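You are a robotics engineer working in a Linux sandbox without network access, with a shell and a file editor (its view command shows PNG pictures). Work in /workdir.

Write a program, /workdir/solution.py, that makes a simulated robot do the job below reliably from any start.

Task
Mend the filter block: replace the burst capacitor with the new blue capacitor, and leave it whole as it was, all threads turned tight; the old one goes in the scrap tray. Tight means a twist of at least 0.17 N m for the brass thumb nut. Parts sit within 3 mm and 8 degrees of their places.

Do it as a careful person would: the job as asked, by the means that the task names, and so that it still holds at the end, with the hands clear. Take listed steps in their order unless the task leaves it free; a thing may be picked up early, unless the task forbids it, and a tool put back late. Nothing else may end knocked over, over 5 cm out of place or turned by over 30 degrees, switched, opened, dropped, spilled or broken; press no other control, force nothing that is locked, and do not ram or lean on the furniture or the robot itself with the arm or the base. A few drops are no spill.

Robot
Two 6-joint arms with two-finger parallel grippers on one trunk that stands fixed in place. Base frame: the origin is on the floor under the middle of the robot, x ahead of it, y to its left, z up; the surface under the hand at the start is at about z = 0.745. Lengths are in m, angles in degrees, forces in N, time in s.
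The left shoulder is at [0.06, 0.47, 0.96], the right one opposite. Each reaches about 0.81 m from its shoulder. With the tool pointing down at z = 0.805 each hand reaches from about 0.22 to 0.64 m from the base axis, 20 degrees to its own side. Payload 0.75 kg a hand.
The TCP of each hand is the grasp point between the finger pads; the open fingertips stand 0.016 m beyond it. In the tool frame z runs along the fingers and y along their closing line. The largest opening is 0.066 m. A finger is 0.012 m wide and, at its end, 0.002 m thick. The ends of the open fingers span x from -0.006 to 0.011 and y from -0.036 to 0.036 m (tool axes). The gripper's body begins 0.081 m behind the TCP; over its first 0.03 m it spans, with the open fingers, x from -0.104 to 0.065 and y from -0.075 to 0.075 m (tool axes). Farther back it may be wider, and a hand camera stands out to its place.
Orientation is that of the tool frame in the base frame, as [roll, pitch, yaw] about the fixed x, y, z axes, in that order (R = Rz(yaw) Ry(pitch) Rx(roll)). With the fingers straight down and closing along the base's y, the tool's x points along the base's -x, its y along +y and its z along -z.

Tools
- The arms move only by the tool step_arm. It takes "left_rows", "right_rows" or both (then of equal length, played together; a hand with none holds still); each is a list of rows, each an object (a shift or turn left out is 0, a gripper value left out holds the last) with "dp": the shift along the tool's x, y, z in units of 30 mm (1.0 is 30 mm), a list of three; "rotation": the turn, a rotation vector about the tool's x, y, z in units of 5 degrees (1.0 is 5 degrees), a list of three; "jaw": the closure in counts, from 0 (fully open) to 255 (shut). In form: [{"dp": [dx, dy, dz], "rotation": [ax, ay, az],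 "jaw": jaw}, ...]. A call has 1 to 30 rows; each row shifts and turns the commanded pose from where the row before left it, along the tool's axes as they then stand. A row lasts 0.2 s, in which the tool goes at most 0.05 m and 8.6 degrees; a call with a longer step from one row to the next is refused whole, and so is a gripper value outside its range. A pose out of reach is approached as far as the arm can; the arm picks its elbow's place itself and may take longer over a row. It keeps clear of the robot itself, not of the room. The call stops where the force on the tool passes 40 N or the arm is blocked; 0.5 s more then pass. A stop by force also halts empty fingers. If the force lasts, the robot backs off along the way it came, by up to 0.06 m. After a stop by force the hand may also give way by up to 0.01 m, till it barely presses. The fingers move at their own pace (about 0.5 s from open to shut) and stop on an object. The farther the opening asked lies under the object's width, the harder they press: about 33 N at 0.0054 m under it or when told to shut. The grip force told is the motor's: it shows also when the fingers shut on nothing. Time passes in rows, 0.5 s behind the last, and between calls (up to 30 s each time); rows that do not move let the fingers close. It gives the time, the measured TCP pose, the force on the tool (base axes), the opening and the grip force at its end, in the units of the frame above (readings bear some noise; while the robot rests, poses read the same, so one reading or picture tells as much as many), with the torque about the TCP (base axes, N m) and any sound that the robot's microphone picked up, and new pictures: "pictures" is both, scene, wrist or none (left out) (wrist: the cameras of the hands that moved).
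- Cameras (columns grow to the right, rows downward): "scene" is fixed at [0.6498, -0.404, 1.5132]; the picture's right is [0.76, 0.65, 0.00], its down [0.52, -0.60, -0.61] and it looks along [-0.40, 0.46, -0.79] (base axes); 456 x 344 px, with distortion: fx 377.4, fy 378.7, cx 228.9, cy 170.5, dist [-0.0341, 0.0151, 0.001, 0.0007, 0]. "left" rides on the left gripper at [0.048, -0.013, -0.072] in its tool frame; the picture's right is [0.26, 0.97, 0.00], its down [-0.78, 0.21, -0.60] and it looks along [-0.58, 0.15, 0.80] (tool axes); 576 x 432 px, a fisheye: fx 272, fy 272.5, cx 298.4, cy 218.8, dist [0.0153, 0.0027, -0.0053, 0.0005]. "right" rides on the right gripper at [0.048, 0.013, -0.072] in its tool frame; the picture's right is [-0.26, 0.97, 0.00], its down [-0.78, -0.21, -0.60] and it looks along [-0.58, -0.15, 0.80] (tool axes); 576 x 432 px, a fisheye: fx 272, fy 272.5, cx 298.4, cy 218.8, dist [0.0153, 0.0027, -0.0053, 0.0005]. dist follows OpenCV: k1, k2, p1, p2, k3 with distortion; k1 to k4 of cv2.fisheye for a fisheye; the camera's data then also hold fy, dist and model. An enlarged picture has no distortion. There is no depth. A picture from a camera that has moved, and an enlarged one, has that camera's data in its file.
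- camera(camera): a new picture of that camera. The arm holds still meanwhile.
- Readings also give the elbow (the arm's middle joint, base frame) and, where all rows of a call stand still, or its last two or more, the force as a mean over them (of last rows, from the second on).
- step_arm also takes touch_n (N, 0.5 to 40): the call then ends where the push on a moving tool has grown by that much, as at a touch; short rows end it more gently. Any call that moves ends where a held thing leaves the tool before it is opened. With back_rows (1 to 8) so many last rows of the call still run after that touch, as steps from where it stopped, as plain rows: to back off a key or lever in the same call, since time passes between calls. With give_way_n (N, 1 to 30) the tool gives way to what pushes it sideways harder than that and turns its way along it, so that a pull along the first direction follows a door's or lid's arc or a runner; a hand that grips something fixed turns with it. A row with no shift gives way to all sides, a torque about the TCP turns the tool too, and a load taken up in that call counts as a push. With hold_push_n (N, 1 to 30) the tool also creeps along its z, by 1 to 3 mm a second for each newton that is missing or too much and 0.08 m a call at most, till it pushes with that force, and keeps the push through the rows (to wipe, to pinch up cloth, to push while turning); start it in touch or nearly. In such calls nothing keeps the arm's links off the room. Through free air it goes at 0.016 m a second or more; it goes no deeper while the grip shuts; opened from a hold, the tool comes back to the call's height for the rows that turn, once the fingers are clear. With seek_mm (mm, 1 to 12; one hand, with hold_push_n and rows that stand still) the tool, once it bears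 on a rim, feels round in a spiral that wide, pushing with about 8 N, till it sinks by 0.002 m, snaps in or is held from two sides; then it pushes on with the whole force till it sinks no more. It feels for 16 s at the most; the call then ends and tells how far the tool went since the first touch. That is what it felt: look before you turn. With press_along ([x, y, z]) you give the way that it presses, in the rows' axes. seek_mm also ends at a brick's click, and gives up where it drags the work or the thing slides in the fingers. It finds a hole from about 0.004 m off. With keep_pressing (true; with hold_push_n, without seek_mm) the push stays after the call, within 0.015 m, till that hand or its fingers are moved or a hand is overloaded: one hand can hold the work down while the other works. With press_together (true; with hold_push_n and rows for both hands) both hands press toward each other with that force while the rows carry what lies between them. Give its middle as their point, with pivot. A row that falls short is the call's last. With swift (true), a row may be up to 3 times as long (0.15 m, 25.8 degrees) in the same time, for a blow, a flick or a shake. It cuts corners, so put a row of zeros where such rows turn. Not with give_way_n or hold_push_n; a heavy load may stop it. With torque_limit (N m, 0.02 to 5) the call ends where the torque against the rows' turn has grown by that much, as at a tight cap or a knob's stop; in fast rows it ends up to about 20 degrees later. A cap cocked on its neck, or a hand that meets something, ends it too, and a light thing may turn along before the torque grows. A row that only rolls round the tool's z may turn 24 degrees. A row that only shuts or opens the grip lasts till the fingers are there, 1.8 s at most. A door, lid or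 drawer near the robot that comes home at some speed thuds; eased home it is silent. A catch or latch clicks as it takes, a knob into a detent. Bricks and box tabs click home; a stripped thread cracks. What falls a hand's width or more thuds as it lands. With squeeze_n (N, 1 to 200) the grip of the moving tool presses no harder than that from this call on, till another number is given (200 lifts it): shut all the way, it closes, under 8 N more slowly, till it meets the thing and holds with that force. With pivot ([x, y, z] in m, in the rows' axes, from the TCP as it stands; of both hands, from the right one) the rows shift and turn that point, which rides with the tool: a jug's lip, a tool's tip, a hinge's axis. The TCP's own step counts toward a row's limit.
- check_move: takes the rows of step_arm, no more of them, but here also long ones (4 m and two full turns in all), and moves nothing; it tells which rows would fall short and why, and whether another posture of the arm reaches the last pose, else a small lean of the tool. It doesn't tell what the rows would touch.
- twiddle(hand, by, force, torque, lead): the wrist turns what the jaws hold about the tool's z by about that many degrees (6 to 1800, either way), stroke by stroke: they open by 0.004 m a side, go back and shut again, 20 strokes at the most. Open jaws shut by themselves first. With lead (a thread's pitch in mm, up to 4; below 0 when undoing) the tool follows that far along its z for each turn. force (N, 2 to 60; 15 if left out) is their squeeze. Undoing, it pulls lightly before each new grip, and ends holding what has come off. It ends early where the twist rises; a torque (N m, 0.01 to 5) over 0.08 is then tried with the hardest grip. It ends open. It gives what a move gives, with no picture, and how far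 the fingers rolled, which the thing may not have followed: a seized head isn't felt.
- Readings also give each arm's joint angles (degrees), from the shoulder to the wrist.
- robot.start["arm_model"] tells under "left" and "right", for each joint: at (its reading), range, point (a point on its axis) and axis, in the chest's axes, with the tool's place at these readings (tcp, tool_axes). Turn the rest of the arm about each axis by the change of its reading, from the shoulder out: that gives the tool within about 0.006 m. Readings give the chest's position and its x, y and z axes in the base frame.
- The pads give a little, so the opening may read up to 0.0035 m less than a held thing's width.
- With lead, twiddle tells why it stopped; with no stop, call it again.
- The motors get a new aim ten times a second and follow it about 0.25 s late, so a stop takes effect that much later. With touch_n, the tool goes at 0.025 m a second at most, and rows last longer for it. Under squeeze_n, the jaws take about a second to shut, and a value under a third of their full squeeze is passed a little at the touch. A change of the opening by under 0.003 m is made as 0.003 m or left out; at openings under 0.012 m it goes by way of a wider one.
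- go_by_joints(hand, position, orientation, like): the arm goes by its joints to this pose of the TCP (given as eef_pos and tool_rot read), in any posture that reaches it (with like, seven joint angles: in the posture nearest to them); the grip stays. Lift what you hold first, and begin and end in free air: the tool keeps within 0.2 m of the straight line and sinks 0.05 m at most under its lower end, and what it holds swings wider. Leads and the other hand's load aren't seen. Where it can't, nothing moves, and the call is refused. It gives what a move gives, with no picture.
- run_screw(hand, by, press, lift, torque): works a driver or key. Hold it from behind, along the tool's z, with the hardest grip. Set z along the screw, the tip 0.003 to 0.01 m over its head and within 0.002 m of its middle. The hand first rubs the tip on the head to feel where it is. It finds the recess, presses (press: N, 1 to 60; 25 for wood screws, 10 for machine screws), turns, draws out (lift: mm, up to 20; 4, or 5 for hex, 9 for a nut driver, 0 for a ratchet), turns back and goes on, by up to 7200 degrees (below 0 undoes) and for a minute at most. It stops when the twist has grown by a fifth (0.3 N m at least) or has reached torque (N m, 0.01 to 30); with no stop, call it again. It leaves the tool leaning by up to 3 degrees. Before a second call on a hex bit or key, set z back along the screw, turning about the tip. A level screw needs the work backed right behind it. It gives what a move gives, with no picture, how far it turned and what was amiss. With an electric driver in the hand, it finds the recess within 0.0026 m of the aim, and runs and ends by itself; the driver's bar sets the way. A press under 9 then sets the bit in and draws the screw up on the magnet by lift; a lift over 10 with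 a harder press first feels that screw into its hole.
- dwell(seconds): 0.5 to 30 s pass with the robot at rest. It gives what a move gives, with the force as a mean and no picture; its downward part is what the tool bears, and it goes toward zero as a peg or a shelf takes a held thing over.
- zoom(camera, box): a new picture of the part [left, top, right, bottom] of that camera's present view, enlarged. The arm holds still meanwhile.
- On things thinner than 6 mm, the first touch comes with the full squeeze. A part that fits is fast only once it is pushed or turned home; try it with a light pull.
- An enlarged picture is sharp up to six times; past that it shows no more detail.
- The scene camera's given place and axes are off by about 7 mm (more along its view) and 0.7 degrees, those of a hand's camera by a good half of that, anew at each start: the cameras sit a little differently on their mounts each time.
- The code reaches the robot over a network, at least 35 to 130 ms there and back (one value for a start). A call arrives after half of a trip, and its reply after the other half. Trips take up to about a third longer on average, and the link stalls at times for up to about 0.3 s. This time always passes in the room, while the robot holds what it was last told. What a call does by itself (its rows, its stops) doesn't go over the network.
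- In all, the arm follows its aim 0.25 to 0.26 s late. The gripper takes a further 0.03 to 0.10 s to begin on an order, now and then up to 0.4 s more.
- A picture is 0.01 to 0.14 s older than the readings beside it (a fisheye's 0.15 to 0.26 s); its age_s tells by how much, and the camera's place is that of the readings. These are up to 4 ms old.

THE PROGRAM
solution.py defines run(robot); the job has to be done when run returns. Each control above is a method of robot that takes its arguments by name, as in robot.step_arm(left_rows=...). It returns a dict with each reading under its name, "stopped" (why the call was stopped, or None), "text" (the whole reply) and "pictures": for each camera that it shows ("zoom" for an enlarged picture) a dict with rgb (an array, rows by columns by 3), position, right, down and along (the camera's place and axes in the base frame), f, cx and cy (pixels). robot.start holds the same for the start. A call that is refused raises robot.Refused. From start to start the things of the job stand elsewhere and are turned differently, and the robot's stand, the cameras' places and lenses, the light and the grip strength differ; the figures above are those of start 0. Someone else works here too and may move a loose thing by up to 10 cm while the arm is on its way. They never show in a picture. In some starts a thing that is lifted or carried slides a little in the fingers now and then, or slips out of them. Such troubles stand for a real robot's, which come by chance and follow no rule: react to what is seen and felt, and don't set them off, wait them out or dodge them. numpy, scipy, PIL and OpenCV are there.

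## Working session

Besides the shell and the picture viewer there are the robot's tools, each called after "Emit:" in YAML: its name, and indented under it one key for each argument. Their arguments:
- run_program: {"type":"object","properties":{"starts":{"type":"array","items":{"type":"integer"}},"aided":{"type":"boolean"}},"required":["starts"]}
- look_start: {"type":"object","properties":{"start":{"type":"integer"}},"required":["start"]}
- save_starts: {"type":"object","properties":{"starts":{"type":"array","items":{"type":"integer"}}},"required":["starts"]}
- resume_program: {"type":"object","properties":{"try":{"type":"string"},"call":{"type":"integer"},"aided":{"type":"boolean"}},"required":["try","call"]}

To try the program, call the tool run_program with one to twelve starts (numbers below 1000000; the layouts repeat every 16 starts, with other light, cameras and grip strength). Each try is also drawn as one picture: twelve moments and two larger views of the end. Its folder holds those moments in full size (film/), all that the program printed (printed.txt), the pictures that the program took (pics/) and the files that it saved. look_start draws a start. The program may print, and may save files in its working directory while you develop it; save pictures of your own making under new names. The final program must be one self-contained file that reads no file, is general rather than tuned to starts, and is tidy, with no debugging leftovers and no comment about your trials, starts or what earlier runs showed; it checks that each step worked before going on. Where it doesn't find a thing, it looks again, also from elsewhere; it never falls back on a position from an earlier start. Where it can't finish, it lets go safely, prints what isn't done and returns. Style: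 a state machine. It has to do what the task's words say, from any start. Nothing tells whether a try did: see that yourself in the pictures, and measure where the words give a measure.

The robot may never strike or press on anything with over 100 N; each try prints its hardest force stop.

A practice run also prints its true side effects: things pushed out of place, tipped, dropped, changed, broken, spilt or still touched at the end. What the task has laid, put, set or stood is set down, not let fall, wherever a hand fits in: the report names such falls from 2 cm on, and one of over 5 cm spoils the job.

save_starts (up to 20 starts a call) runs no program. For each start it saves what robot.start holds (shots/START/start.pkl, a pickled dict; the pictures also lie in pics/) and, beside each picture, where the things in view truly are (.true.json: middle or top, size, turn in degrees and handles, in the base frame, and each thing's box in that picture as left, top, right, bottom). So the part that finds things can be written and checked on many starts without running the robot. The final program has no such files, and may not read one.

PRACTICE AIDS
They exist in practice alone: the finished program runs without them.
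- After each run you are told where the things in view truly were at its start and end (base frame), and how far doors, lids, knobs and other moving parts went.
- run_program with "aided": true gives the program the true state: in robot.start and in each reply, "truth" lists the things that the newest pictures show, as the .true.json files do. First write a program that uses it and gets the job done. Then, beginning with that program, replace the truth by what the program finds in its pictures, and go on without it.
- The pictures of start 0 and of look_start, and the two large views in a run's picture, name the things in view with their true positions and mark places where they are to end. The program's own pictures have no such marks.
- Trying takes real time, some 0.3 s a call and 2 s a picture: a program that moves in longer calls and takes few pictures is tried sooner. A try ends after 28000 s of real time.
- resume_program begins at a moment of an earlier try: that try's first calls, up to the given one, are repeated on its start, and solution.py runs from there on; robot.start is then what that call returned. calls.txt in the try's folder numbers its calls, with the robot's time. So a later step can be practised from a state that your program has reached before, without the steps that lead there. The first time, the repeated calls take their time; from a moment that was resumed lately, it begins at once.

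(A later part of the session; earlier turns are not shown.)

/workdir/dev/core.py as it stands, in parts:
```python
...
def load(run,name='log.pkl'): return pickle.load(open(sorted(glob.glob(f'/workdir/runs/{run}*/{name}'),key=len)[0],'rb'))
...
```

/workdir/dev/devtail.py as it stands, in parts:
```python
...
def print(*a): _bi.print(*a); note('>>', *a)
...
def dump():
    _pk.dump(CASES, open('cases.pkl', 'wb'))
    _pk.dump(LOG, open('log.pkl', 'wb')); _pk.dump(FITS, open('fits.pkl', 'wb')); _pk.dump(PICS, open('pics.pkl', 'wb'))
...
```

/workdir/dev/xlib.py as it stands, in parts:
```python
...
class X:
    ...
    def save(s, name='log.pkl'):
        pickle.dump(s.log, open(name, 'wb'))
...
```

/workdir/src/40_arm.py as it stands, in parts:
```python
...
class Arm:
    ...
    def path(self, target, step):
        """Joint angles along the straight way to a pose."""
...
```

```bash
cd /workdir; cat src/50_bench.py
```

```text
# ---------------------------------------------------------------- finding and handling parts

SAFE_Z = 52.0                   # the TCP travels at this height, or higher with the cover
AREA = (-200, 220, -380, 380)   # where loose parts are looked for
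VIEWS = [downward((x, y, 130)) for x in (-30, 70) for y in (0, -115, 115, -230, 230)]


class Bench:
    """What is known of the things on the board, and the ways of handling them."""

    def __init__(self, robot):
        self.link = Link(robot)
        self.arms = [Arm(self.link, 'left'), Arm(self.link, 'right')]
        self.nuts = [Nut('left nut', shift(y=STUD_Y)), Nut('right nut', shift(y=-STUD_Y))]
        self.cover = Cover('cover', SAME)
        self.fitted = [Capacitor('capacitor', None, shift(0, y, SLOT_Z)) for y in SLOTS]
        self.new = Capacitor('new capacitor', 'blue')
        self.tray = Tray('scrap tray')
        self.parts = [*self.nuts, self.cover, *self.fitted, self.new, self.tray]
        self.bad_spots = []

    def solids(self, but=None):
        return [solid.moved(part.place) for part in self.parts if part is not but and part.pose is not None
                for solid in part.solids]

    def load(self, arm):
        return next((part for part in self.parts if part.arm is arm), None)

    # seeing

    def landmarks(self):
        """The model of the block, with the capacitors that are known to be in its clips."""
        solids, cover = self.solids() + STUDS, self.cover.pose if self.cover.seated else None
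        fitted = [(part.pose, self.model(part, part.pose)) for part in (*self.fitted, self.new)
                  if part.seated and part.colour == 'blue' and cover is None]

        def edges(eye):
            found = block_edges(eye, solids, cover)
            for at, model in fitted:
                more = model(apply(inv(at), eye))
                found = found + more[(abs(more.points[:, 0]) < 13) | (more.points[:, 2] > 6)].moved(at)
            return found
        return edges

    def model(self, part, at):
        """The edges of a part at about this pose, less those behind other parts."""
        solids = [solid.moved(inv(at)) for solid in self.solids(part)]
        return lambda eye: part.edges(eye).unhidden(eye, solids)

    def look(self, arm, needed=False):
        """Take a picture and, if the block is in it, put the arm's readings right by it."""
        picture, known = arm.picture(), bool(arm.sightings)
        for slack in [(4, 4, 3, 0.6, 0.6, 1)] * known + [(15, 15, 10, 4, 4, 4)] * (needed or not known):
            fit = search(picture, self.landmarks(), SAME, slack, 2.5 * slack[0], pivot=picture.tool[:3, 3])
            picture.spread = fit.spread[:3].max() if fit.share > 0.6 else math.inf
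            if picture.spread < 4:
                arm.correct(picture, fit.pose)
                return picture
        if needed:
            raise Trouble(f'the {arm.name} camera cannot make out the block')
        return picture

    def resting(self, part, at):
        """The level pose in which a part would lie at this place."""
        solids = [*GROUND, *FIXTURES, *([CLIPS, *self.solids(part)] if part.small else [])]
        height = max(solid.top_at(at[:3, 3]) for solid in solids if solid not in STUDS)
        return shift(*at[:2, 3], height + part.rest) @ spin(heading(at))

    def guesses(self, part, picture):
        """Poses in which a part may be lying, the likeliest first."""
        if part.pose is not None:
            yield self.resting(part, part.pose)
            yield part.pose
        others = [picture.pixels(other.place[:3, 3]) for other in self.parts
                  if type(other) is type(part) and other is not part and other.pose is not None]
        for surface in (BOARD_Z, PLATE_Z, TABLE_Z, 0.0, -17.0):
            for score, at in likely_poses(picture, part.patches, AREA, surface + part.rest + part.patch_z, part.yaws):
                at, resting = at @ shift(z=-part.patch_z), self.resting(part, at)
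                taken = any(norm(picture.pixels(at[:3, 3]) - other) < 0.07 * picture.focal[0] for other in others)
                if score > 0.12 and not taken and abs(resting[2, 3] - at[2, 3]) < 7:
                    yield from (at @ spin(twist) for twist in part.twists)

    def recognise(self, part, picture):
        """Note where a part that lies about is, if it is in the picture."""
        slack, best = (6, 6, min(1 + picture.spread, 4), *part.play), None
        for at in self.guesses(part, picture):
            fit = search(picture, self.model(part, at), at, slack, 8)
            best = fit if best is None or fit.share > best.share + 0.05 else best
            if best.share > 0.75:
                break
        if best is None or best.share < 0.58:
            return False
        part.lay(best.pose)
        return True

    def nearest(self, tool):
        return min(self.arms, key=lambda arm: arm.span(tool))

    def survey(self, view):
        """A picture by the hand that is nearest to a pose, from there."""
        arm = self.nearest(view)
        self.travel(arm, arm.eased(view), OPEN if self.load(arm) is None else None)
        return self.look(arm)

    def find(self, part):
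        """Look for a part from one place after another, the likeliest first; gives the picture with it."""
        near = SAME if part.pose is None else part.pose
        for view in sorted(VIEWS, key=lambda view: distance(view @ shift(-10), near)):
            if self.nearest(view).span(view) < EASY_SPAN + 80:
                picture = self.survey(view)
                if self.recognise(part, picture):
                    return picture
        raise Trouble(f'the {part.name} is nowhere to be seen')

    def regard(self, part):
        """See how a part sits in the fingers."""
        arm, held = part.arm, part.held
        self.check_grip(part)
        edges = part.edges(apply(inv(held), arm.mount[:3, 3]))
        picture = arm.picture(apply(part.place, edges.points[norm(edges.points, axis=1) < 45] * 1.2))
        fit = search(picture, lambda eye: part.edges(apply(inv(held), eye)).moved(held), picture.tool,
                     (4, 0.7, 3, 1, 5, 1), 6, 0.65, pivot=part.pinch[1], reaches=(30, 18, 10, 6, 6))
        if fit.share > 0.42:
            part.held = inv(picture.tool) @ fit.pose @ held
        return fit.share > 0.42

    # choosing

    def strain(self, arm, tool, part, gap, solids):
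        """How awkward a tool pose is; infinite if it cannot be had."""
        span, roll = max(arm.span(tool), arm.span(shift(z=part.lift) @ tool)), abs(arm.roll_joint(tool))
        if span > MAX_SPAN or roll > MAX_ROLL:
            return math.inf
        points = apply(tool, hand_points(gap))
        room = min(solid.clearance(points).min() for solid in solids)
        return lean(tool) / 4 + max(0.0, span - 580) / 4 + roll / 100 + max(0.0, 4 - room) ** 2

    def best_goal(self, arm, part, held, goals):
        """The least strain with which a part, held so, gets to one of the goals, and that goal."""
        solids, best = [*GROUND, *FIXTURES, *self.solids(part)], (math.inf, None)
        for goal in sorted(goals, key=lambda goal: lean(goal @ inv(held))):
            tool = goal @ inv(held)
            if lean(tool) / 4 >= best[0]:
                break
            best = min(best, (self.strain(arm, tool, part, part.opening, solids), goal), key=lambda pair: pair[0])
        return best

    def plan(self, part, goals):
        """The arm and the tool pose with which to take a part to one of the goals, with its pose in
        the tool; None if no arm can."""
        solids, grips = [*GROUND, *FIXTURES, *self.solids(part)], part.grips()
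        options = [(self.strain(arm, at @ grip, part, part.opening, solids), arm, at, k)
                   for arm in self.arms for at in part.alike(part.pose) for k, grip in enumerate(grips)]
        least, best, onward = 60.0, None, {}
        for strain, arm, at, k in sorted(options, key=lambda option: option[0]):
            if strain >= least:
                break
            if (arm, k) not in onward:
                onward[arm, k] = self.best_goal(arm, part, inv(grips[k]), goals)[0]
            if strain + onward[arm, k] < least:
                least, best = strain + onward[arm, k], (arm, at @ grips[k], inv(grips[k]))
        return best

    def free_spots(self, part, arms, kept=()):
        """Goals at the best free place on the board that these arms can reach."""
        solids, body = [*FIXTURES, *self.solids(part), *self.bad_spots, *kept], part.solids[0]
        foot = np.vstack([*level_grid(-1, 1, -1, 1, 0, 0.25)]) * body.high + body.low[2] * UP + 4 * UP
        places = np.vstack([*level_grid(*BOARD, BOARD_Z + part.rest, 5)])
        costs = norm(places[:, :2] - part.place[:2, 3], axis=1) / 40
        for arm in arms:
            spans = norm(places + (0, 0, 215) - arm.points[1] - arm.error[:3], axis=1)
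            costs = costs + np.maximum(spans - 565, 0) / 3
        options = []
        for yaw in (0, 90, -90):
            points = places[:, None] + apply(spin(yaw), foot)
            room = np.min([solid.clearance(points).min(1) for solid in solids], axis=0)
            margin = np.minimum(points[..., :2] - BOARD[::2], BOARD[1::2] - points[..., :2]).min((1, 2))
            total = costs + (np.maximum(35 - room, 0) / 9) ** 2 + (np.maximum(12 - margin, 0) / 7) ** 2 + abs(yaw) / 90
            total[(room < 8) | (margin < part.margin)] = math.inf
            options.append((total.min(), shift(*places[total.argmin()]) @ spin(yaw)))
        cost, spot = min(options, key=lambda option: option[0])
        return part.alike(spot) if cost < 45 else []

    # moving

    def travel(self, arm, target, jaw=None):
        """Take a hand to a pose, over everything on the board and with the other hand out of the way."""
        for other in self.arms:
            if other is not arm and distance(other.pose, other.home) > 40:
                self.cross(other, other.home)
        self.cross(arm, target, jaw)

    def cross(self, arm, target, jaw=None):
        load = self.load(arm)
        height, step = SAFE_Z + 12 * (load is self.cover), 30.0 if load is None else 18.0
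        arm.recall(target)
        way = difference(target, arm.pose)
        if norm(way[:2]) > 12 or norm(way[3:]) > 15:
            for end in (arm.pose, target):
                if end[2, 3] < height - 5:
                    arm.go(arm.eased(shift(z=height - end[2, 3]) @ end), step)
        arm.go(target, step, jaw=jaw, rest=2)
        if load is not None:
            self.check_grip(load)

    def check_grip(self, part):
        if part.arm.gap < part.width - 6:
            part.lose()
            raise Trouble(f'the {part.name} is not in the fingers')

    def pick(self, part, goals):
        """Take hold of a part and lift it, so that it can go to one of the goals; False if no arm can."""
        for _ in range(5):
            if part.lost:
                self.find(part)
            plan = self.plan(part, goals)
            if plan is None:
                return False
            arm, tool, held = plan
            tool = self.close_in(arm, part, inv(part.pose) @ tool)
            if tool is not None:
                break
        else:
            raise Trouble(f'the {part.name} does not stay in sight')
        self.enclose(arm, part, tool, 20)
        off = (inv(arm.pose) @ tool)[:3, 3]
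        self.take(arm, part, FULL_GRIP)
        part.arm, part.held = arm, shift(off[0], 0, off[2]) @ held
        self.lift(part)
        return True

    def close_in(self, arm, part, grip):
        """Bring the open fingers just over a part.  Gives the tool pose for the grip, or None if the
        part is not quite where it was thought."""
        expected = part.pose
        for height in (48, 24):
            self.travel(arm, arm.eased(part.pose @ grip @ shift(z=-height), MAX_SPAN), part.opening)
            picture = self.look(arm, part.seated)
            if not part.seated and not self.recognise(part, picture):
                part.lose()
                return None
            miss = difference(part.pose, expected)
            if norm(miss[:3]) > 9 or norm(miss[3:]) > 10:
                return None
        return part.pose @ grip

    def enclose(self, arm, part, tool, height):
        """Bring the open fingers round a part, from this height along their own direction."""
        arm.settle(tool @ shift(z=-height), 1.1, 4.0, 3)
        for _ in range(3):
            if (inv(arm.pose) @ tool)[2, 3] < 1.5:
                break
            arm.move(tool, 3, touch_n=8, rest=1)
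        if (inv(arm.pose) @ tool)[2, 3] > 4:
            raise Trouble(f'the fingers met something beside the {part.name}')
        arm.settle(tool, 1.6, 2.2, 4)

    def take(self, arm, part, force):
        if not part.width - 3 < arm.grip(0, force) < part.width + 4:
            if part in self.nuts or not part.seated:
                part.lose()
            raise Trouble(f'the fingers did not close on the {part.name}')

    def lift(self, part):
        arm, start = part.arm, part.arm.pose[2, 3]
        for _ in range(3):
            left = start + part.lift - arm.pose[2, 3]
            if left < 3 or arm.rise(left + 4, 2.5):
                break
        if arm.pose[2, 3] < start + part.lift / 2:
            arm.go(arm.pose)
            part.arm = None
            raise Trouble(f'the {part.name} does not come away')
        part.seated = False
        self.check_grip(part)

    def hold(self, part, goals):
        """Get a part into a hand that can take it to one of the goals; gives the best of them."""
        for _ in range(3):
            if part.arm is not None or self.pick(part, goals):
                goal = self.best_goal(part.arm, part, part.held, goals)[1]
                if goal is not None:
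                    return goal
            spots = self.free_spots(part, self.arms)
            if part.arm is None and not self.pick(part, spots):
                break
            self.set_down(part, self.best_goal(part.arm, part, part.held, spots)[1])
        raise Trouble(f'neither hand can take the {part.name} where it has to go')

    def release(self, part):
        arm = part.arm
        arm.grip(part.opening)
        part.lay(part.place)
        arm.go(arm.eased(arm.pose @ shift(z=-24), MAX_SPAN), 6)

    def set_down(self, part, goal):
        if goal is None:
            raise Trouble(f'there is no place for the {part.name}')
        arm = part.arm
        self.travel(arm, arm.eased(shift(z=26) @ goal @ inv(part.held), MAX_SPAN))
        self.look(arm)
        self.regard(part)
        tool = arm.eased(goal @ inv(part.held), MAX_SPAN)
        arm.settle(arm.eased(shift(z=14) @ tool, MAX_SPAN), 3.0, 6.0, 2)
        for force in (4, 7):
            stopped = arm.sink(arm.pose[2, 3] - tool[2, 3] + 20, touch_n=force)
            self.check_grip(part)
            if stopped and arm.pose[2, 3] - tool[2, 3] < 7:
                self.release(part)
                return part.lay(self.resting(part, part.pose))
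        self.bad_spots += [solid.moved(goal) for solid in part.solids]
        raise Trouble(f'the {part.name} did not come to rest where it should')

    def line_up(self, part, goal, height, within):
        """Bring a held part to this height over its goal."""
        arm, above = part.arm, shift(z=height) @ goal
        self.travel(arm, arm.eased(shift(z=8) @ above @ inv(part.held), MAX_SPAN))
        for _ in range(3):
            self.look(arm)
            if not self.regard(part):
                raise Trouble(f'the {part.name} cannot be made out in the fingers')
            miss = difference(above, part.place)
            if norm(miss[:2]) < 1.3 * within and abs(miss[2]) < 3 and norm(miss[3:]) < 2:
                return
            arm.settle(above @ inv(part.held), within)

    def insert(self, part, goals, height, catch, seek):
        """Lower a part from this height over one of the goals till it is past what it may catch on,
        catch above the goal, feeling for the way where it does.  Gives that goal."""
        goal = self.hold(part, goals)
        arm = part.arm
        for _ in range(3):
            self.line_up(part, goal, height, 0.8)
            arm.sink(height + 16, 1.5, touch_n=4)
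            for width in (None, seek):
                if part.place[2, 3] - goal[2, 3] > catch:
                    arm.press(5, width)
            self.check_grip(part)
            if self.regard(part) and part.place[2, 3] - goal[2, 3] <= catch:
                return goal
            arm.rise(goal[2, 3] + height + 4 - part.place[2, 3], 4)
        raise Trouble(f'the {part.name} does not go into its place')
```

```bash
cd /workdir; cat src/60_job.py; cat dev/devtail.py; cat dev/mk.sh; cat dev/t13.py
```

```text
# ---------------------------------------------------------------- the job

STROKE = 2 * MAX_ROLL
TIGHT, TIGHT_ENOUGH = 0.26, 0.21    # N m, over the 0.17 that is asked for; the second if the grip slips
TRIES = 6                           # for each state and part


class Job(Bench):
    """The states of the job.  Each gives the next one, and may be entered again after trouble."""

    def __init__(self, robot):
        super().__init__(robot)
        self.part = None                    # the one that is being worked on
        self.old = self.slot = self.interrupted = None
        self.scrapped = False

    def run(self):
        state, troubles = self.find_the_block, Counter()
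        while state is not None:
            try:
                state = state()
            except (Trouble, ValueError) as trouble:
                print(f'{state.__name__}: {trouble}')
                troubles[state, self.part] += 1
                self.interrupted = self.interrupted if state == self.recover else state
                state = self.recover if troubles[state, self.part] < TRIES else self.give_up

    # getting one's bearings

    def find_the_block(self):
        for picture in self.first_pictures():
            block = find_block(picture)
            if block is not None:
                self.link.origin = self.link.origin @ shift(*block[:2, 3]) @ spin(heading(block))
                self.arms = [Arm(self.link, arm.name) for arm in self.arms]
                return self.get_ready
        raise Trouble('the filter block is nowhere to be seen')

    def first_pictures(self):
        yield Picture(self.link.start['pictures']['scene'], self.link.origin)
        for arm in self.arms:
            self.cross(arm, arm.home)
        yield Picture(self.link.call('camera', camera='scene')['pictures']['scene'], self.link.origin)
        for arm, x in itertools.product(self.arms, (330, 430)):
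            self.travel(arm, arm.eased(downward((x, arm.side * 90, 190))))
            yield arm.picture()

    def get_ready(self):
        """Set both hand cameras right, and see that the new capacitor and the tray are there."""
        for arm, part in zip(self.arms, (self.new, self.tray)):
            for x, y, z in ((-30, 170, 110), (-10, 130, 90), (-60, 210, 130)):
                self.travel(arm, arm.eased(downward((x, arm.side * y, z))), OPEN)
                if not arm.calibrated:
                    arm.calibrate()
                picture = self.look(arm)
                if arm.calibrated and arm.sightings:
                    break
            else:
                raise Trouble(f'the {arm.name} camera cannot be set right')
            self.recognise(part, picture)
        for part in (self.tray, self.new):
            if part.lost:
                self.find(part)
        self.part = self.nuts[0]
        return self.undo_nut

    # working a nut on its stud

    def nut_grip(self, arm, nut, yaw):
        return arm.eased(nut.home @ shift(z=nut.height) @ spin(yaw) @ nut.grips()[0], MAX_SPAN)

    def reach_round(self, nut, sense):
        """Set the open fingers round the nut, wound back for a stroke in this sense; gives the arm."""
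        arm = self.nearest(nut.home @ nut.grips()[0])
        for height in (30, 16):
            self.travel(arm, arm.eased(shift(z=height) @ self.nut_grip(arm, nut, 0), MAX_SPAN), nut.opening)
            self.look(arm, True)
        arm.roll(arm.roll_left(-sense))
        self.enclose(arm, nut, self.nut_grip(arm, nut, heading(arm.pose) - 180), 14)
        return arm

    def regrip(self, arm, nut, sense, force):
        """Take a fresh hold of the nut, with the wrist wound back for a stroke in this sense."""
        if arm.gap < nut.opening - 5:
            arm.grip(nut.opening)
            arm.settle(self.nut_grip(arm, nut, heading(arm.pose) - 180), 2.0, 2.5, 2)
            if arm.roll(arm.roll_left(-sense), torque_limit=0.3):
                raise Trouble(f'the fingers met something beside the {nut.name}')
            arm.settle(self.nut_grip(arm, nut, heading(arm.pose) - 180), 1.3, 2.5, 2)
        self.take(arm, nut, force)

    def comes_off(self, arm, nut):
        """Pull lightly at the gripped nut, and keep it in the hand if its thread does not hold it."""
        start = arm.pose[2, 3]
        arm.rise(nut.lift, 2, touch_n=6)
        if arm.pose[2, 3] < start + 8:
            arm.go(arm.pose)
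            return False
        nut.arm, nut.held, nut.seated, nut.cocked = arm, inv(nut.grips()[0]), False, False
        return True

    # opening the block

    def undo_nut(self):
        nut = self.part
        arm = self.reach_round(nut, -1)
        for _ in range(12):
            self.regrip(arm, nut, -1, FULL_GRIP)
            before = nut.height
            nut.turns, nut.tight = nut.turns + STROKE / 360, False
            if arm.roll(-STROKE, nut.height - before):
                raise Trouble(f'the {nut.name} does not turn')
            if nut.turns * PITCH > THREAD + 0.5 and self.comes_off(arm, nut):
                return self.seat_nut if self.new.seated else self.put_aside
        raise Trouble(f'the {nut.name} does not come off')

    def put_aside(self):
        """Lay a nut or the cover on the board; the nuts keep off the places that suit the cover."""
        part = self.part
        kept = [solid.moved(spot) for arm in self.arms if part is not self.cover
                for spot in self.free_spots(self.cover, [arm]) for solid in self.cover.solids]
        spots = [spot for arm in ([part.arm] if part.arm else self.arms) for spot in self.free_spots(part, [arm], kept)]
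        self.set_down(part, self.hold(part, spots))
        self.part = next((part for part in (*self.nuts, self.cover) if part.seated), None)
        if self.part is None:
            return self.inspect
        return self.put_aside if self.part is self.cover else self.undo_nut

    def inspect(self):
        """Tell the burst capacitor from the sound ones, and which way the red ends point."""
        for x, z in ((15, 55), (30, 70), (0, 80)):
            picture = self.survey(downward((x, 0, z)))
            blues = [np.nanmedian(colours(picture, 'blue', level_grid(-12, 12, y - 6, y + 6, SLOT_Z + 10, 1)))
                     for y in SLOTS]
            reds = [[np.nanmedian(colours(picture, 'red', level_grid(x - 1, x + 1, y - 6, y + 6, SLOT_Z + 10, 1)))
                     for x in (-18, 18)] for y in SLOTS]
            order = np.argsort(blues)
            forward = [reds[k][1] - reds[k][0] for k in order[1:]]
            if picture.spread < 2 and blues[order[1]] - blues[order[0]] > 0.2 and forward[0] * forward[1] > 0.04:
                for part in self.fitted:
                    part.colour, part.pose = 'blue', part.home @ spin(180 * (forward[0] < 0))
                self.part = self.old = self.fitted[order[0]]
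                self.old.name, self.old.colour, self.slot = 'burst capacitor', 'brown', self.old.pose
                return self.scrap_old
        raise Trouble('no burst capacitor can be made out')

    # the exchange

    def tray_goals(self):
        return [self.tray.pose @ shift(x, y, 11 + 19 * math.sin(math.radians(abs(tilt)))) @ spin(yaw) @ spin(tilt, Y)
                for tilt in range(-30, 31, 10) for yaw in range(0, 360, 30)
                for x, y in ((0, 0), (-13, -23), (-13, 23), (13, -23), (13, 23))]

    def scrap_old(self):
        old, tray = self.old, self.tray
        for _ in range(3):
            goal, expected = self.hold(old, self.tray_goals()), tray.pose
            arm = old.arm
            self.travel(arm, arm.eased(shift(z=95) @ goal @ inv(old.held), MAX_SPAN))
            if not self.recognise(tray, self.look(arm)):
                self.find(tray)
            elif distance(tray.pose, expected) < 15:
                break
        self.set_down(old, self.hold(old, self.tray_goals()))
        return self.check_tray

    def check_tray(self):
        old, tray = self.old, self.tray
        picture = self.survey(downward(tray.pose[:3, 3] + (15, 0, 110)))
        if not self.recognise(tray, picture):
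            picture = self.find(tray)
        yellow = colours(picture, 'yellow', apply(tray.pose, level_grid(-38, 38, -48, 48, 11, 2)))
        if (yellow > np.nanmedian(yellow) + 0.08).sum() < 60:
            self.find(old)
            if (abs(apply(inv(tray.pose), old.pose[:3, 3])) > (45, 55, 20)).any():
                raise Trouble(f'the {old.name} is not in the {tray.name}')
        self.scrapped, self.part = True, self.new
        return self.seat_new

    def seat_new(self):
        new = self.new
        self.link.heard = ''
        goal = self.insert(new, new.alike(self.slot), 21, 11, 3)
        for force in (15, 24):
            if 'snap' not in self.link.heard:
                new.arm.press(force)
        if not (self.regard(new) or 'snap' in self.link.heard) or new.place[2, 3] > goal[2, 3] + 3.5:
            raise Trouble(f'the {new.name} does not snap into its clips')
        self.release(new)
        new.seat(self.slot)
        self.part = self.cover
        return self.seat_cover

    # closing the block

    def seat_cover(self):
        cover = self.cover
        self.insert(cover, [cover.home], 24, 3, 5)
        arm = cover.arm
        arm.press(4)
        self.release(cover)
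        self.travel(arm, arm.eased(shift(z=35) @ arm.pose))
        if not self.recognise(cover, self.look(arm, True)) or max(distance(cover.pose, cover.home), cover.pose[2, 3]) > 3:
            raise Trouble(f'the {cover.name} does not sit on the block')
        cover.seat(shift(*cover.pose[:2, 3]) @ spin(heading(cover.pose)))
        self.part = self.nuts[0]
        return self.seat_nut

    def seat_nut(self):
        nut = self.part
        self.insert(nut, nut.alike(nut.home @ shift(z=THREAD)), 13, 3.2, 3)
        self.release(nut)
        nut.seat(nut.home)
        nut.turns = THREAD / PITCH
        return self.tighten_nut

    def tighten_nut(self):
        """Run the nut down with a light grip that slips when it bears, then turn it tight with a hard one."""
        nut = self.part
        arm = self.reach_round(nut, 1)
        while True:
            self.regrip(arm, nut, 1, LIGHT_GRIP)
            start, drop = arm.joints[5], min(nut.height, PITCH * STROKE / 360)
            bears = arm.roll(STROKE, -drop, torque_limit=0.1)
            nut.turns -= abs(arm.joints[5] - start) / 360
            if bears or nut.turns < -1.5:
                self.regrip(arm, nut, 1, FULL_GRIP)
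                if arm.roll(90, 0, 3, torque_limit=TIGHT if nut.turns > -2.5 else TIGHT_ENOUGH):
                    break
                nut.turns -= 90 / 360
                if nut.turns < -4.5:
                    nut.turns = THREAD / PITCH if self.comes_off(arm, nut) else 0.0
                    raise Trouble(f'the {nut.name} does not get tight')
        if nut.turns > 1.5:
            nut.cocked = True
            raise Trouble(f'the {nut.name} binds before it is down')
        nut.tight = True
        arm.grip(nut.opening)
        arm.rise(30)
        self.part = next((nut for nut in self.nuts if not nut.tight), None)
        return self.finish if self.part is None else self.seat_nut

    # trouble and the end

    def back_off(self):
        """Note what has left the fingers, and get the hands up into free air."""
        self.link.call('dwell', seconds=1.0)
        for arm in self.arms:
            if self.load(arm) is not None:
                with suppress(Trouble):
                    self.check_grip(self.load(arm))
            if arm.pose[2, 3] < SAFE_Z - 5:
                if self.load(arm) is None and arm.gap > 8:
                    arm.grip(min(arm.gap + 10, OPEN))
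                arm.rise(SAFE_Z - arm.pose[2, 3], 5)

    def recover(self):
        """Take the job up again where things now stand."""
        self.back_off()
        part, closing = self.part, self.new.seated
        if part in self.nuts:
            if part.lost:
                self.find(part)
                if distance(part.pose, part.home) < 4:
                    part.seat(part.home)
            if part.seated:
                return self.tighten_nut if closing and not part.cocked else self.undo_nut
            return self.seat_nut if closing else self.put_aside
        if part is not None and part is self.old:
            return self.check_tray if part.lost else self.scrap_old
        return self.interrupted

    def give_up(self):
        """Lay down what is in the hands, and tell what is left to do."""
        with suppress(Trouble, ValueError):
            self.back_off()
        for part in self.parts:
            with suppress(Trouble, ValueError):
                if part.arm is not None:
                    self.set_down(part, self.best_goal(part.arm, part, part.held, self.free_spots(part, [part.arm]))[1])
            with suppress(Trouble, ValueError):
                if part.arm is not None:
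                    part.arm.sink(part.place[2, 3] - TABLE_Z + 10, touch_n=7)
                    self.release(part)
        for done, task in ((self.scrapped, 'the burst capacitor is not in the scrap tray'),
                           (self.new.seated, 'the new capacitor is not in its clips'),
                           (self.cover.seated, 'the cover is not on the block'),
                           *((nut.tight, f'the {nut.name} is not tight') for nut in self.nuts)):
            if not done:
                print(f'Not done: {task}')
        return self.finish

    def finish(self):
        for arm in self.arms:
            with suppress(Trouble, ValueError):
                self.cross(arm, arm.home)


def run(robot):
    Job(robot).run()

# ================= dev only
import pickle as _pk, time as _tm, sys as _sys, types as _ty, traceback as _tb, builtins as _bi
np.set_printoptions(precision=2, suppress=True, linewidth=200)
LOG = []; FITS = []; PICS = []; BASE = 0; _OUT = open('trace.txt', 'w')
def note(*a): _bi.print(*a, file=_OUT, flush=True)
def print(*a): _bi.print(*a); note('>>', *a)
_call = Link.call
def _logged(self, name, **k):
    o = _call(self, name, **k); LOG.append((name, '', k, o))
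    h = 'left' if 'left_rows' in k else 'right' if 'right_rows' in k else None
    if h and JOB:
        a = [a for a in JOB[0].arms if a.name == h][0]; P = a.pose
        opts = {n: v for n, v in k.items() if 'rows' not in n}
        snd = [l for l in o['text'].split('\n') if any(w in l.lower() for w in ('sound', 'heard', 'click', 'thud', 'crack', 'micro'))]
        note(f"  #{BASE + len(LOG)} t={o['time']:.0f} {h[0]} {_sys._getframe(2).f_code.co_name}/{_who()} n={len(k[h + '_rows'])} {' '.join(f'{n[:5]}={v}' for n, v in opts.items() if n != 'press_along')} p={P[:3,3].round(1)} tilt={np.degrees(P[:2,2]).round(1)} j={a.joints[5]:.0f} sp={a.span(P):.0f} F={o[h+'_ft_force']} tw={a.twist:.2f} gap={a.gap:.1f} {str(o['stopped'] or '')[-60:] if 'hold' in str(opts) else str(o['stopped'] or '')[:17]} {o.get('heard', '')}")
    return o
def _who():
    f = _sys._getframe(2)
    while f and not isinstance(f.f_locals.get('self'), Bench): f = f.f_back
    return f.f_code.co_name if f else ''
Link.call = _logged
JOB = []
_init = Fit.__init__
def _fit(self, picture, *a, **k):
    _init(self, picture, *a, **k)
    self.n = len(LOG) - 1
    if hasattr(self, 'edges'): FITS.append((len(LOG) - 1, _who(), picture.project(apply(inv(picture.camera) @ self.pose, self.edges.points)).astype(np.float32), self.good, self.share, self.spread))
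Fit.__init__ = _fit
def _best():
    c = [f for f in FITS if f[0] == len(LOG) - 1 and f[1] == _sys._getframe(1).f_code.co_name[1:]]
    return f'share {max(f[4] for f in c):.2f} of {len(c)}' if c else 'no fit'
ORG = [None]
def _rel(o):
    for x in o.get('truth', []):
        if x['name'] == 'filter block' and 'centre' in x: ORG[0] = 1000 * np.array(x['centre']) - [28, 0, -25]
    return JOB[0].link.origin[:3, 3] if ORG[0] is None else ORG[0]
def _list(o, words):
    org = _rel(o)
    return ' '.join(f"<{x['name'][:7]} {(1000 * np.array(x['centre']) - org).round().astype(int).tolist()} {x.get('yaw')} {x.get('tilt')}>" for x in o.get('truth', []) if any(w in x['name'] for w in words.split(',')) and 'centre' in x and not ('blue' in x['name'] and abs(abs(1000 * x['centre'][1] - org[1]) - 38) < 2 and abs(x['centre'][2] - .797) < .0015))
def truth(word):
    for n, t, k, o in LOG[::-1]:
        if o.get('pictures'): return _list(o, word)
def _word(p): return {'Nut': 'nut', 'Cover': 'cover', 'Tray': 'tray'}.get(type(p).__name__, 'burst' if 'burst' in p.name else 'blue cap')
import io as _io
CASES = []
class _Slim(_pk.Pickler):
    def persistent_id(s, o):
        if isinstance(o, np.ndarray) and o.size > 20000: return o.shape
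        if JOB and o is JOB[0].link.robot: return 'robot'
def _case(kind, *args):
    _mod(); f = _io.BytesIO(); _Slim(f).dump((JOB[0], args)); CASES.append((kind, len(LOG), f.getvalue()))
_l0 = Bench.look
def _look(self, arm, *a):
    _case('look', arm, *a); p = _l0(self, arm, *a); PICS.append((len(LOG) - 1, p.camera, p.tool, p.gap)); note(f'    look #{BASE + len(LOG)} {_best()} spread {p.spread:.2f} err {arm.error}'); return p
Bench.look = _look
_r0 = Bench.recognise
def _recognise(self, part, picture):
    _case('recognise', part, picture.camera, picture.tool, picture.gap, picture.spread); ok = _r0(self, part, picture); note(f'    recognise {part.name} {ok} {_best()}', '' if part.pose is None else f'{part.pose[:3,3]} yaw {heading(part.pose):.0f} lean {lean(part.pose):.1f}', truth(_word(part))); return ok
Bench.recognise = _recognise
_g0 = Bench.regard
def _regard(self, part):
    _case('regard', part); b = part.held; ok = _g0(self, part); PICS.append((len(LOG) - 1, part.arm.pose @ part.arm.mount, part.arm.pose, part.arm.gap))
    note(f'    regard #{BASE + len(LOG)} {part.name} {ok} {_best()} held {part.held[:3,3]} change {difference(part.held, b)} place {part.place[:3,3]}', truth(_word(part))); return ok
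Bench.regard = _regard
def _mod():
    if getattr(_sys.modules.get(__name__), 'Job', None) is Job: return
    m = _ty.ModuleType(__name__); m.__dict__.update(globals()); _sys.modules[__name__] = m
def snap(name):
    _mod(); job = JOB[0]; link = job.link
    r, link.robot = link.robot, None
    try: _pk.dump(job, open(f'snap_{BASE + len(LOG)}.pkl', 'wb'))
    finally: link.robot = r
    note(f'== {name} at call {BASE + len(LOG)}')
def restore(robot, run, base):
    global BASE
    import glob
    BASE = base; _mod()
    job = _pk.load(open(sorted(glob.glob(f'/workdir/runs/{run}*/snap_{base}.pkl'), key=len)[0], 'rb'))
    job.link.robot = robot; JOB[:] = [job]; job.link.readings = robot.start if "left_eef_pos" in robot.start else job.link.readings
    return job
def dump():
    _pk.dump(CASES, open('cases.pkl', 'wb'))
    _pk.dump(LOG, open('log.pkl', 'wb')); _pk.dump(FITS, open('fits.pkl', 'wb')); _pk.dump(PICS, open('pics.pkl', 'wb'))
def _wrap_state(name):
    f = getattr(Job, name)
    def g(self): snap(name); return f(self)
    g.__name__ = name; setattr(Job, name, g)
for _n in ('get_ready undo_nut put_aside inspect scrap_old check_tray seat_new seat_cover seat_nut tighten_nut recover give_up finish').split():
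    if hasattr(Job, _n): _wrap_state(_n)
def run(robot):
    t = _tm.time()
    try:
        JOB[:] = [Job(robot)]; JOB[0].run()
    except Exception:
        note(_tb.format_exc()); raise
    finally:
        dump(); note('real', _tm.time() - t, 'cpu', _tm.process_time())
def tr(word): return _list(JOB[0].link.call('camera', camera='scene'), word)
def resume(robot, run, base, f):
    J = restore(robot, run, base)
    try: f(J)
    except Exception: note(_tb.format_exc())
    finally: dump()
#!/bin/bash
cat /workdir/src/[0-9]*.py /workdir/dev/devtail.py - > /workdir/solution.py
exec(open('/workdir/dev/core.py').read())
import types
def job(run,n):
    m=types.ModuleType('solution'); m.__dict__.update(globals())
    class U(pickle.Unpickler):
        def find_class(s,mod,name):
            return globals()[name] if name in globals() and isinstance(globals()[name],type) and not mod.startswith(('numpy','scipy')) else super().find_class(mod,name)
    return U(open(f'/workdir/runs/{run}/snap_{n}.pkl','rb')).load()
if __name__=='__main__':
  for run in sys.argv[1:]:
    d=f'/workdir/runs/{run}'
    LOG=pickle.load(open(d+'/log.pkl','rb')); J=job(run,0)
    for a in J.arms:
        a.error[:]=0
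        cmd=None; q=np.array(J.link.start[f'{a.name}_joint angles'])[a.used]; rows=[]
        cmd=a.forward(q)[0]; qc=q.copy(); e0=np.zeros(6); valid=True
        for i,(n,_,k,o) in enumerate(LOG):
            R=k.get(a.name+'_rows')
            if not R: continue
            for r in R:
                cmd=cmd@pose(rot(5*np.array(r.get('rotation',[0,0,0.]))),30*np.array(r.get('dp',[0,0,0.])))
                try: qc=a.inverse(cmd,qc)
                except Trouble: pass
            q1=np.array(o[f'{a.name}_joint angles'])[a.used]
            if o['stopped']: cmd=a.forward(q1)[0]; qc=q1.copy(); e0=None; q=q1; continue
            e=qc-q1
            rows.append((i+1,len(R),q1-q,e,a.span(a.forward(q1)[0]))); q=q1
        print(run,a.name)
        for j in range(6):
            dq=np.array([r[2][j] for r in rows]); e=np.array([r[3][j] for r in rows]); ok=np.array([r[4]<585 for r in rows])
            p,m=e[(dq>0.1)&ok],e[(dq<-0.1)&ok]
            f=lambda v: f'{np.median(v):6.2f} iqr {np.subtract(*np.percentile(v,[75,25])):4.2f} n {len(v):3d}' if len(v) else '-'
            print('  ',j,f(p),'|',f(m),'| half', round((np.median(p)-np.median(m))/2,2) if len(p) and len(m) else '')
```

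```bash
cd /workdir; cat dev/show.py; cat dev/core.py; python3 dev/show.py 035_start18 0 2 400 3 7; cp /tmp/m.png /tmp/a.png; python3 dev/show.py 035_start31 0 4 400 7 10 13 21; cp /tmp/m.png /tmp/b.png; python3 -c "
from PIL import Image
a=Image.open('/tmp/a.png');b=Image.open('/tmp/b.png')
m=Image.new('RGB',(max(a.width,b.width),a.height+b.height));m.paste(a,(0,0));m.paste(b,(0,a.height));m.save('/tmp/m.png')"
```

```text
import sys
exec(open('/workdir/dev/core.py').read())
d=sorted(glob.glob(f'/workdir/runs/{sys.argv[1]}*'),key=len)[0] if sys.argv[1]!='-' else sorted(glob.glob('/workdir/runs/*'))[-1]
base=int(sys.argv[2]); cols=int(sys.argv[3]); cell=int(sys.argv[4])
LOG=pickle.load(open(d+'/log.pkl','rb')); F=pickle.load(open(d+'/fits.pkl','rb')); ims=[]
for c in sys.argv[5:]:
    n=int(c.rstrip('n'))-base-1; im=list(LOG[n][3]['pictures'].values())[0]['rgb'].copy()
    if not c.endswith('n'):
        for who in {f[1] for f in F if f[0]==n}:
            f=max([f for f in F if f[0]==n and f[1]==who],key=lambda f:f[4])
            dots(im,f[2][f[3]],(0,255,0)); dots(im,f[2][~f[3]],(255,0,255))
    ims.append(im)
sheet(ims,cols,cell=cell)
import glob, pickle, sys
exec(''.join(open(f).read() for f in sorted(glob.glob('/workdir/src/[0-9]*.py'))))
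np.set_printoptions(precision=2, suppress=True, linewidth=170)
def load(run,name='log.pkl'): return pickle.load(open(sorted(glob.glob(f'/workdir/runs/{run}*/{name}'),key=len)[0],'rb'))
def sheet(ims,cols,name='/tmp/m.png',cell=None):
    if cell: ims=[cv2.resize(i,(cell,int(i.shape[0]*cell/i.shape[1])),interpolation=cv2.INTER_AREA) for i in ims]
    h=max(i.shape[0] for i in ims); w=max(i.shape[1] for i in ims); S=np.zeros((h*((len(ims)+cols-1)//cols),w*cols,3),np.uint8)
    for k,i in enumerate(ims): S[k//cols*h:k//cols*h+i.shape[0],k%cols*w:k%cols*w+i.shape[1]]=i
    cv2.imwrite(name,S[...,::-1])
def dots(im,pts,col,r=1):
    for u in pts: cv2.circle(im,tuple(int(v) for v in np.round(u).clip(-1e4,1e4)),r,col,-1)
def drawfit(p,f,im=None):
    im=p.rgb.astype(np.uint8).copy() if im is None else im
    if hasattr(f,'edges'):
        uv=p.pixels(apply(f.pose,f.edges.points)); dots(im,uv[f.good],(0,255,0)); dots(im,uv[~f.good],(255,0,255))
    return im
```

View /tmp/m.png

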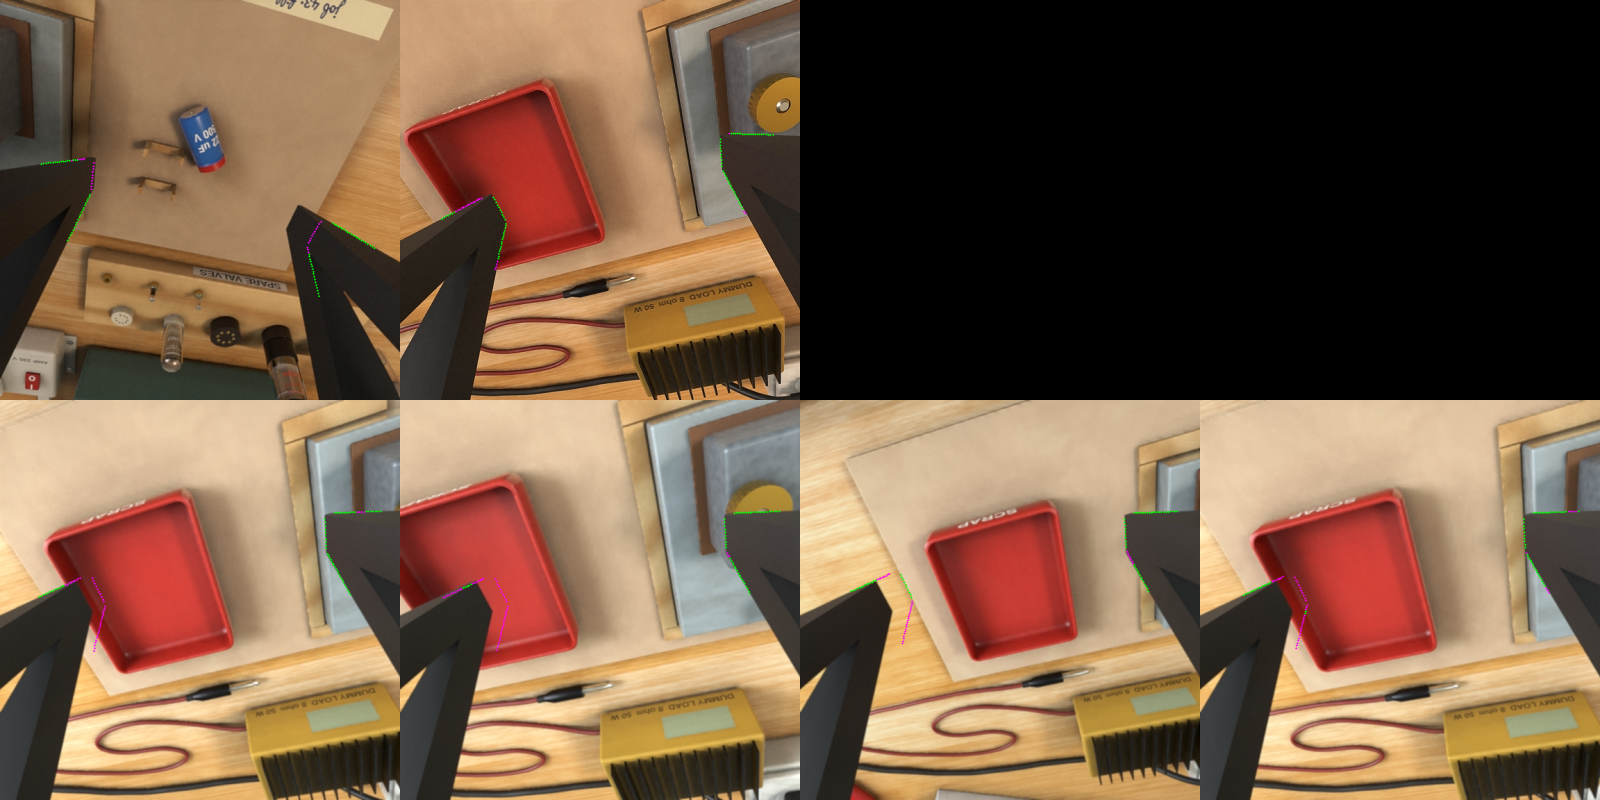

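```bash
cd /workdir; cat > dev/t21.py <<'E'
exec(open('/workdir/dev/core.py').read())
import os
out=[]
class R: pass
for d in sorted(glob.glob('/workdir/runs/03[0-9]*')+glob.glob('/workdir/runs/029*')):
    if not os.path.exists(d+'/log.pkl'): continue
    s=int(d.split('start')[1])
    if not os.path.exists(f'/workdir/shots/{s}/start.pkl'): continue
    L=pickle.load(open(d+'/log.pkl','rb'))
    if len(L)<100 or not os.path.exists(d+'/snap_0.pkl'): continue
    for i,(n,_,k,o) in enumerate(L[:24]):
        if n=='zoom': out.append((s,k['camera'],i+1,o['pictures']['zoom'],1000*[x[3] for x in L[:i] if k['camera']+'_finger_gap' in x[3]][-1][k['camera']+'_finger_gap']))
pickle.dump(out,open('/workdir/dev/calib.pkl','wb')); print(len(out), sorted({o[0] for o in out}))
E
python3 dev/t21.py; ls shots | wc -l
```

```text
49 [0, 1, 3, 4, 7, 9, 12, 17, 20, 21, 22, 23, 24, 26, 27, 29, 30, 31, 33, 49]
56
```

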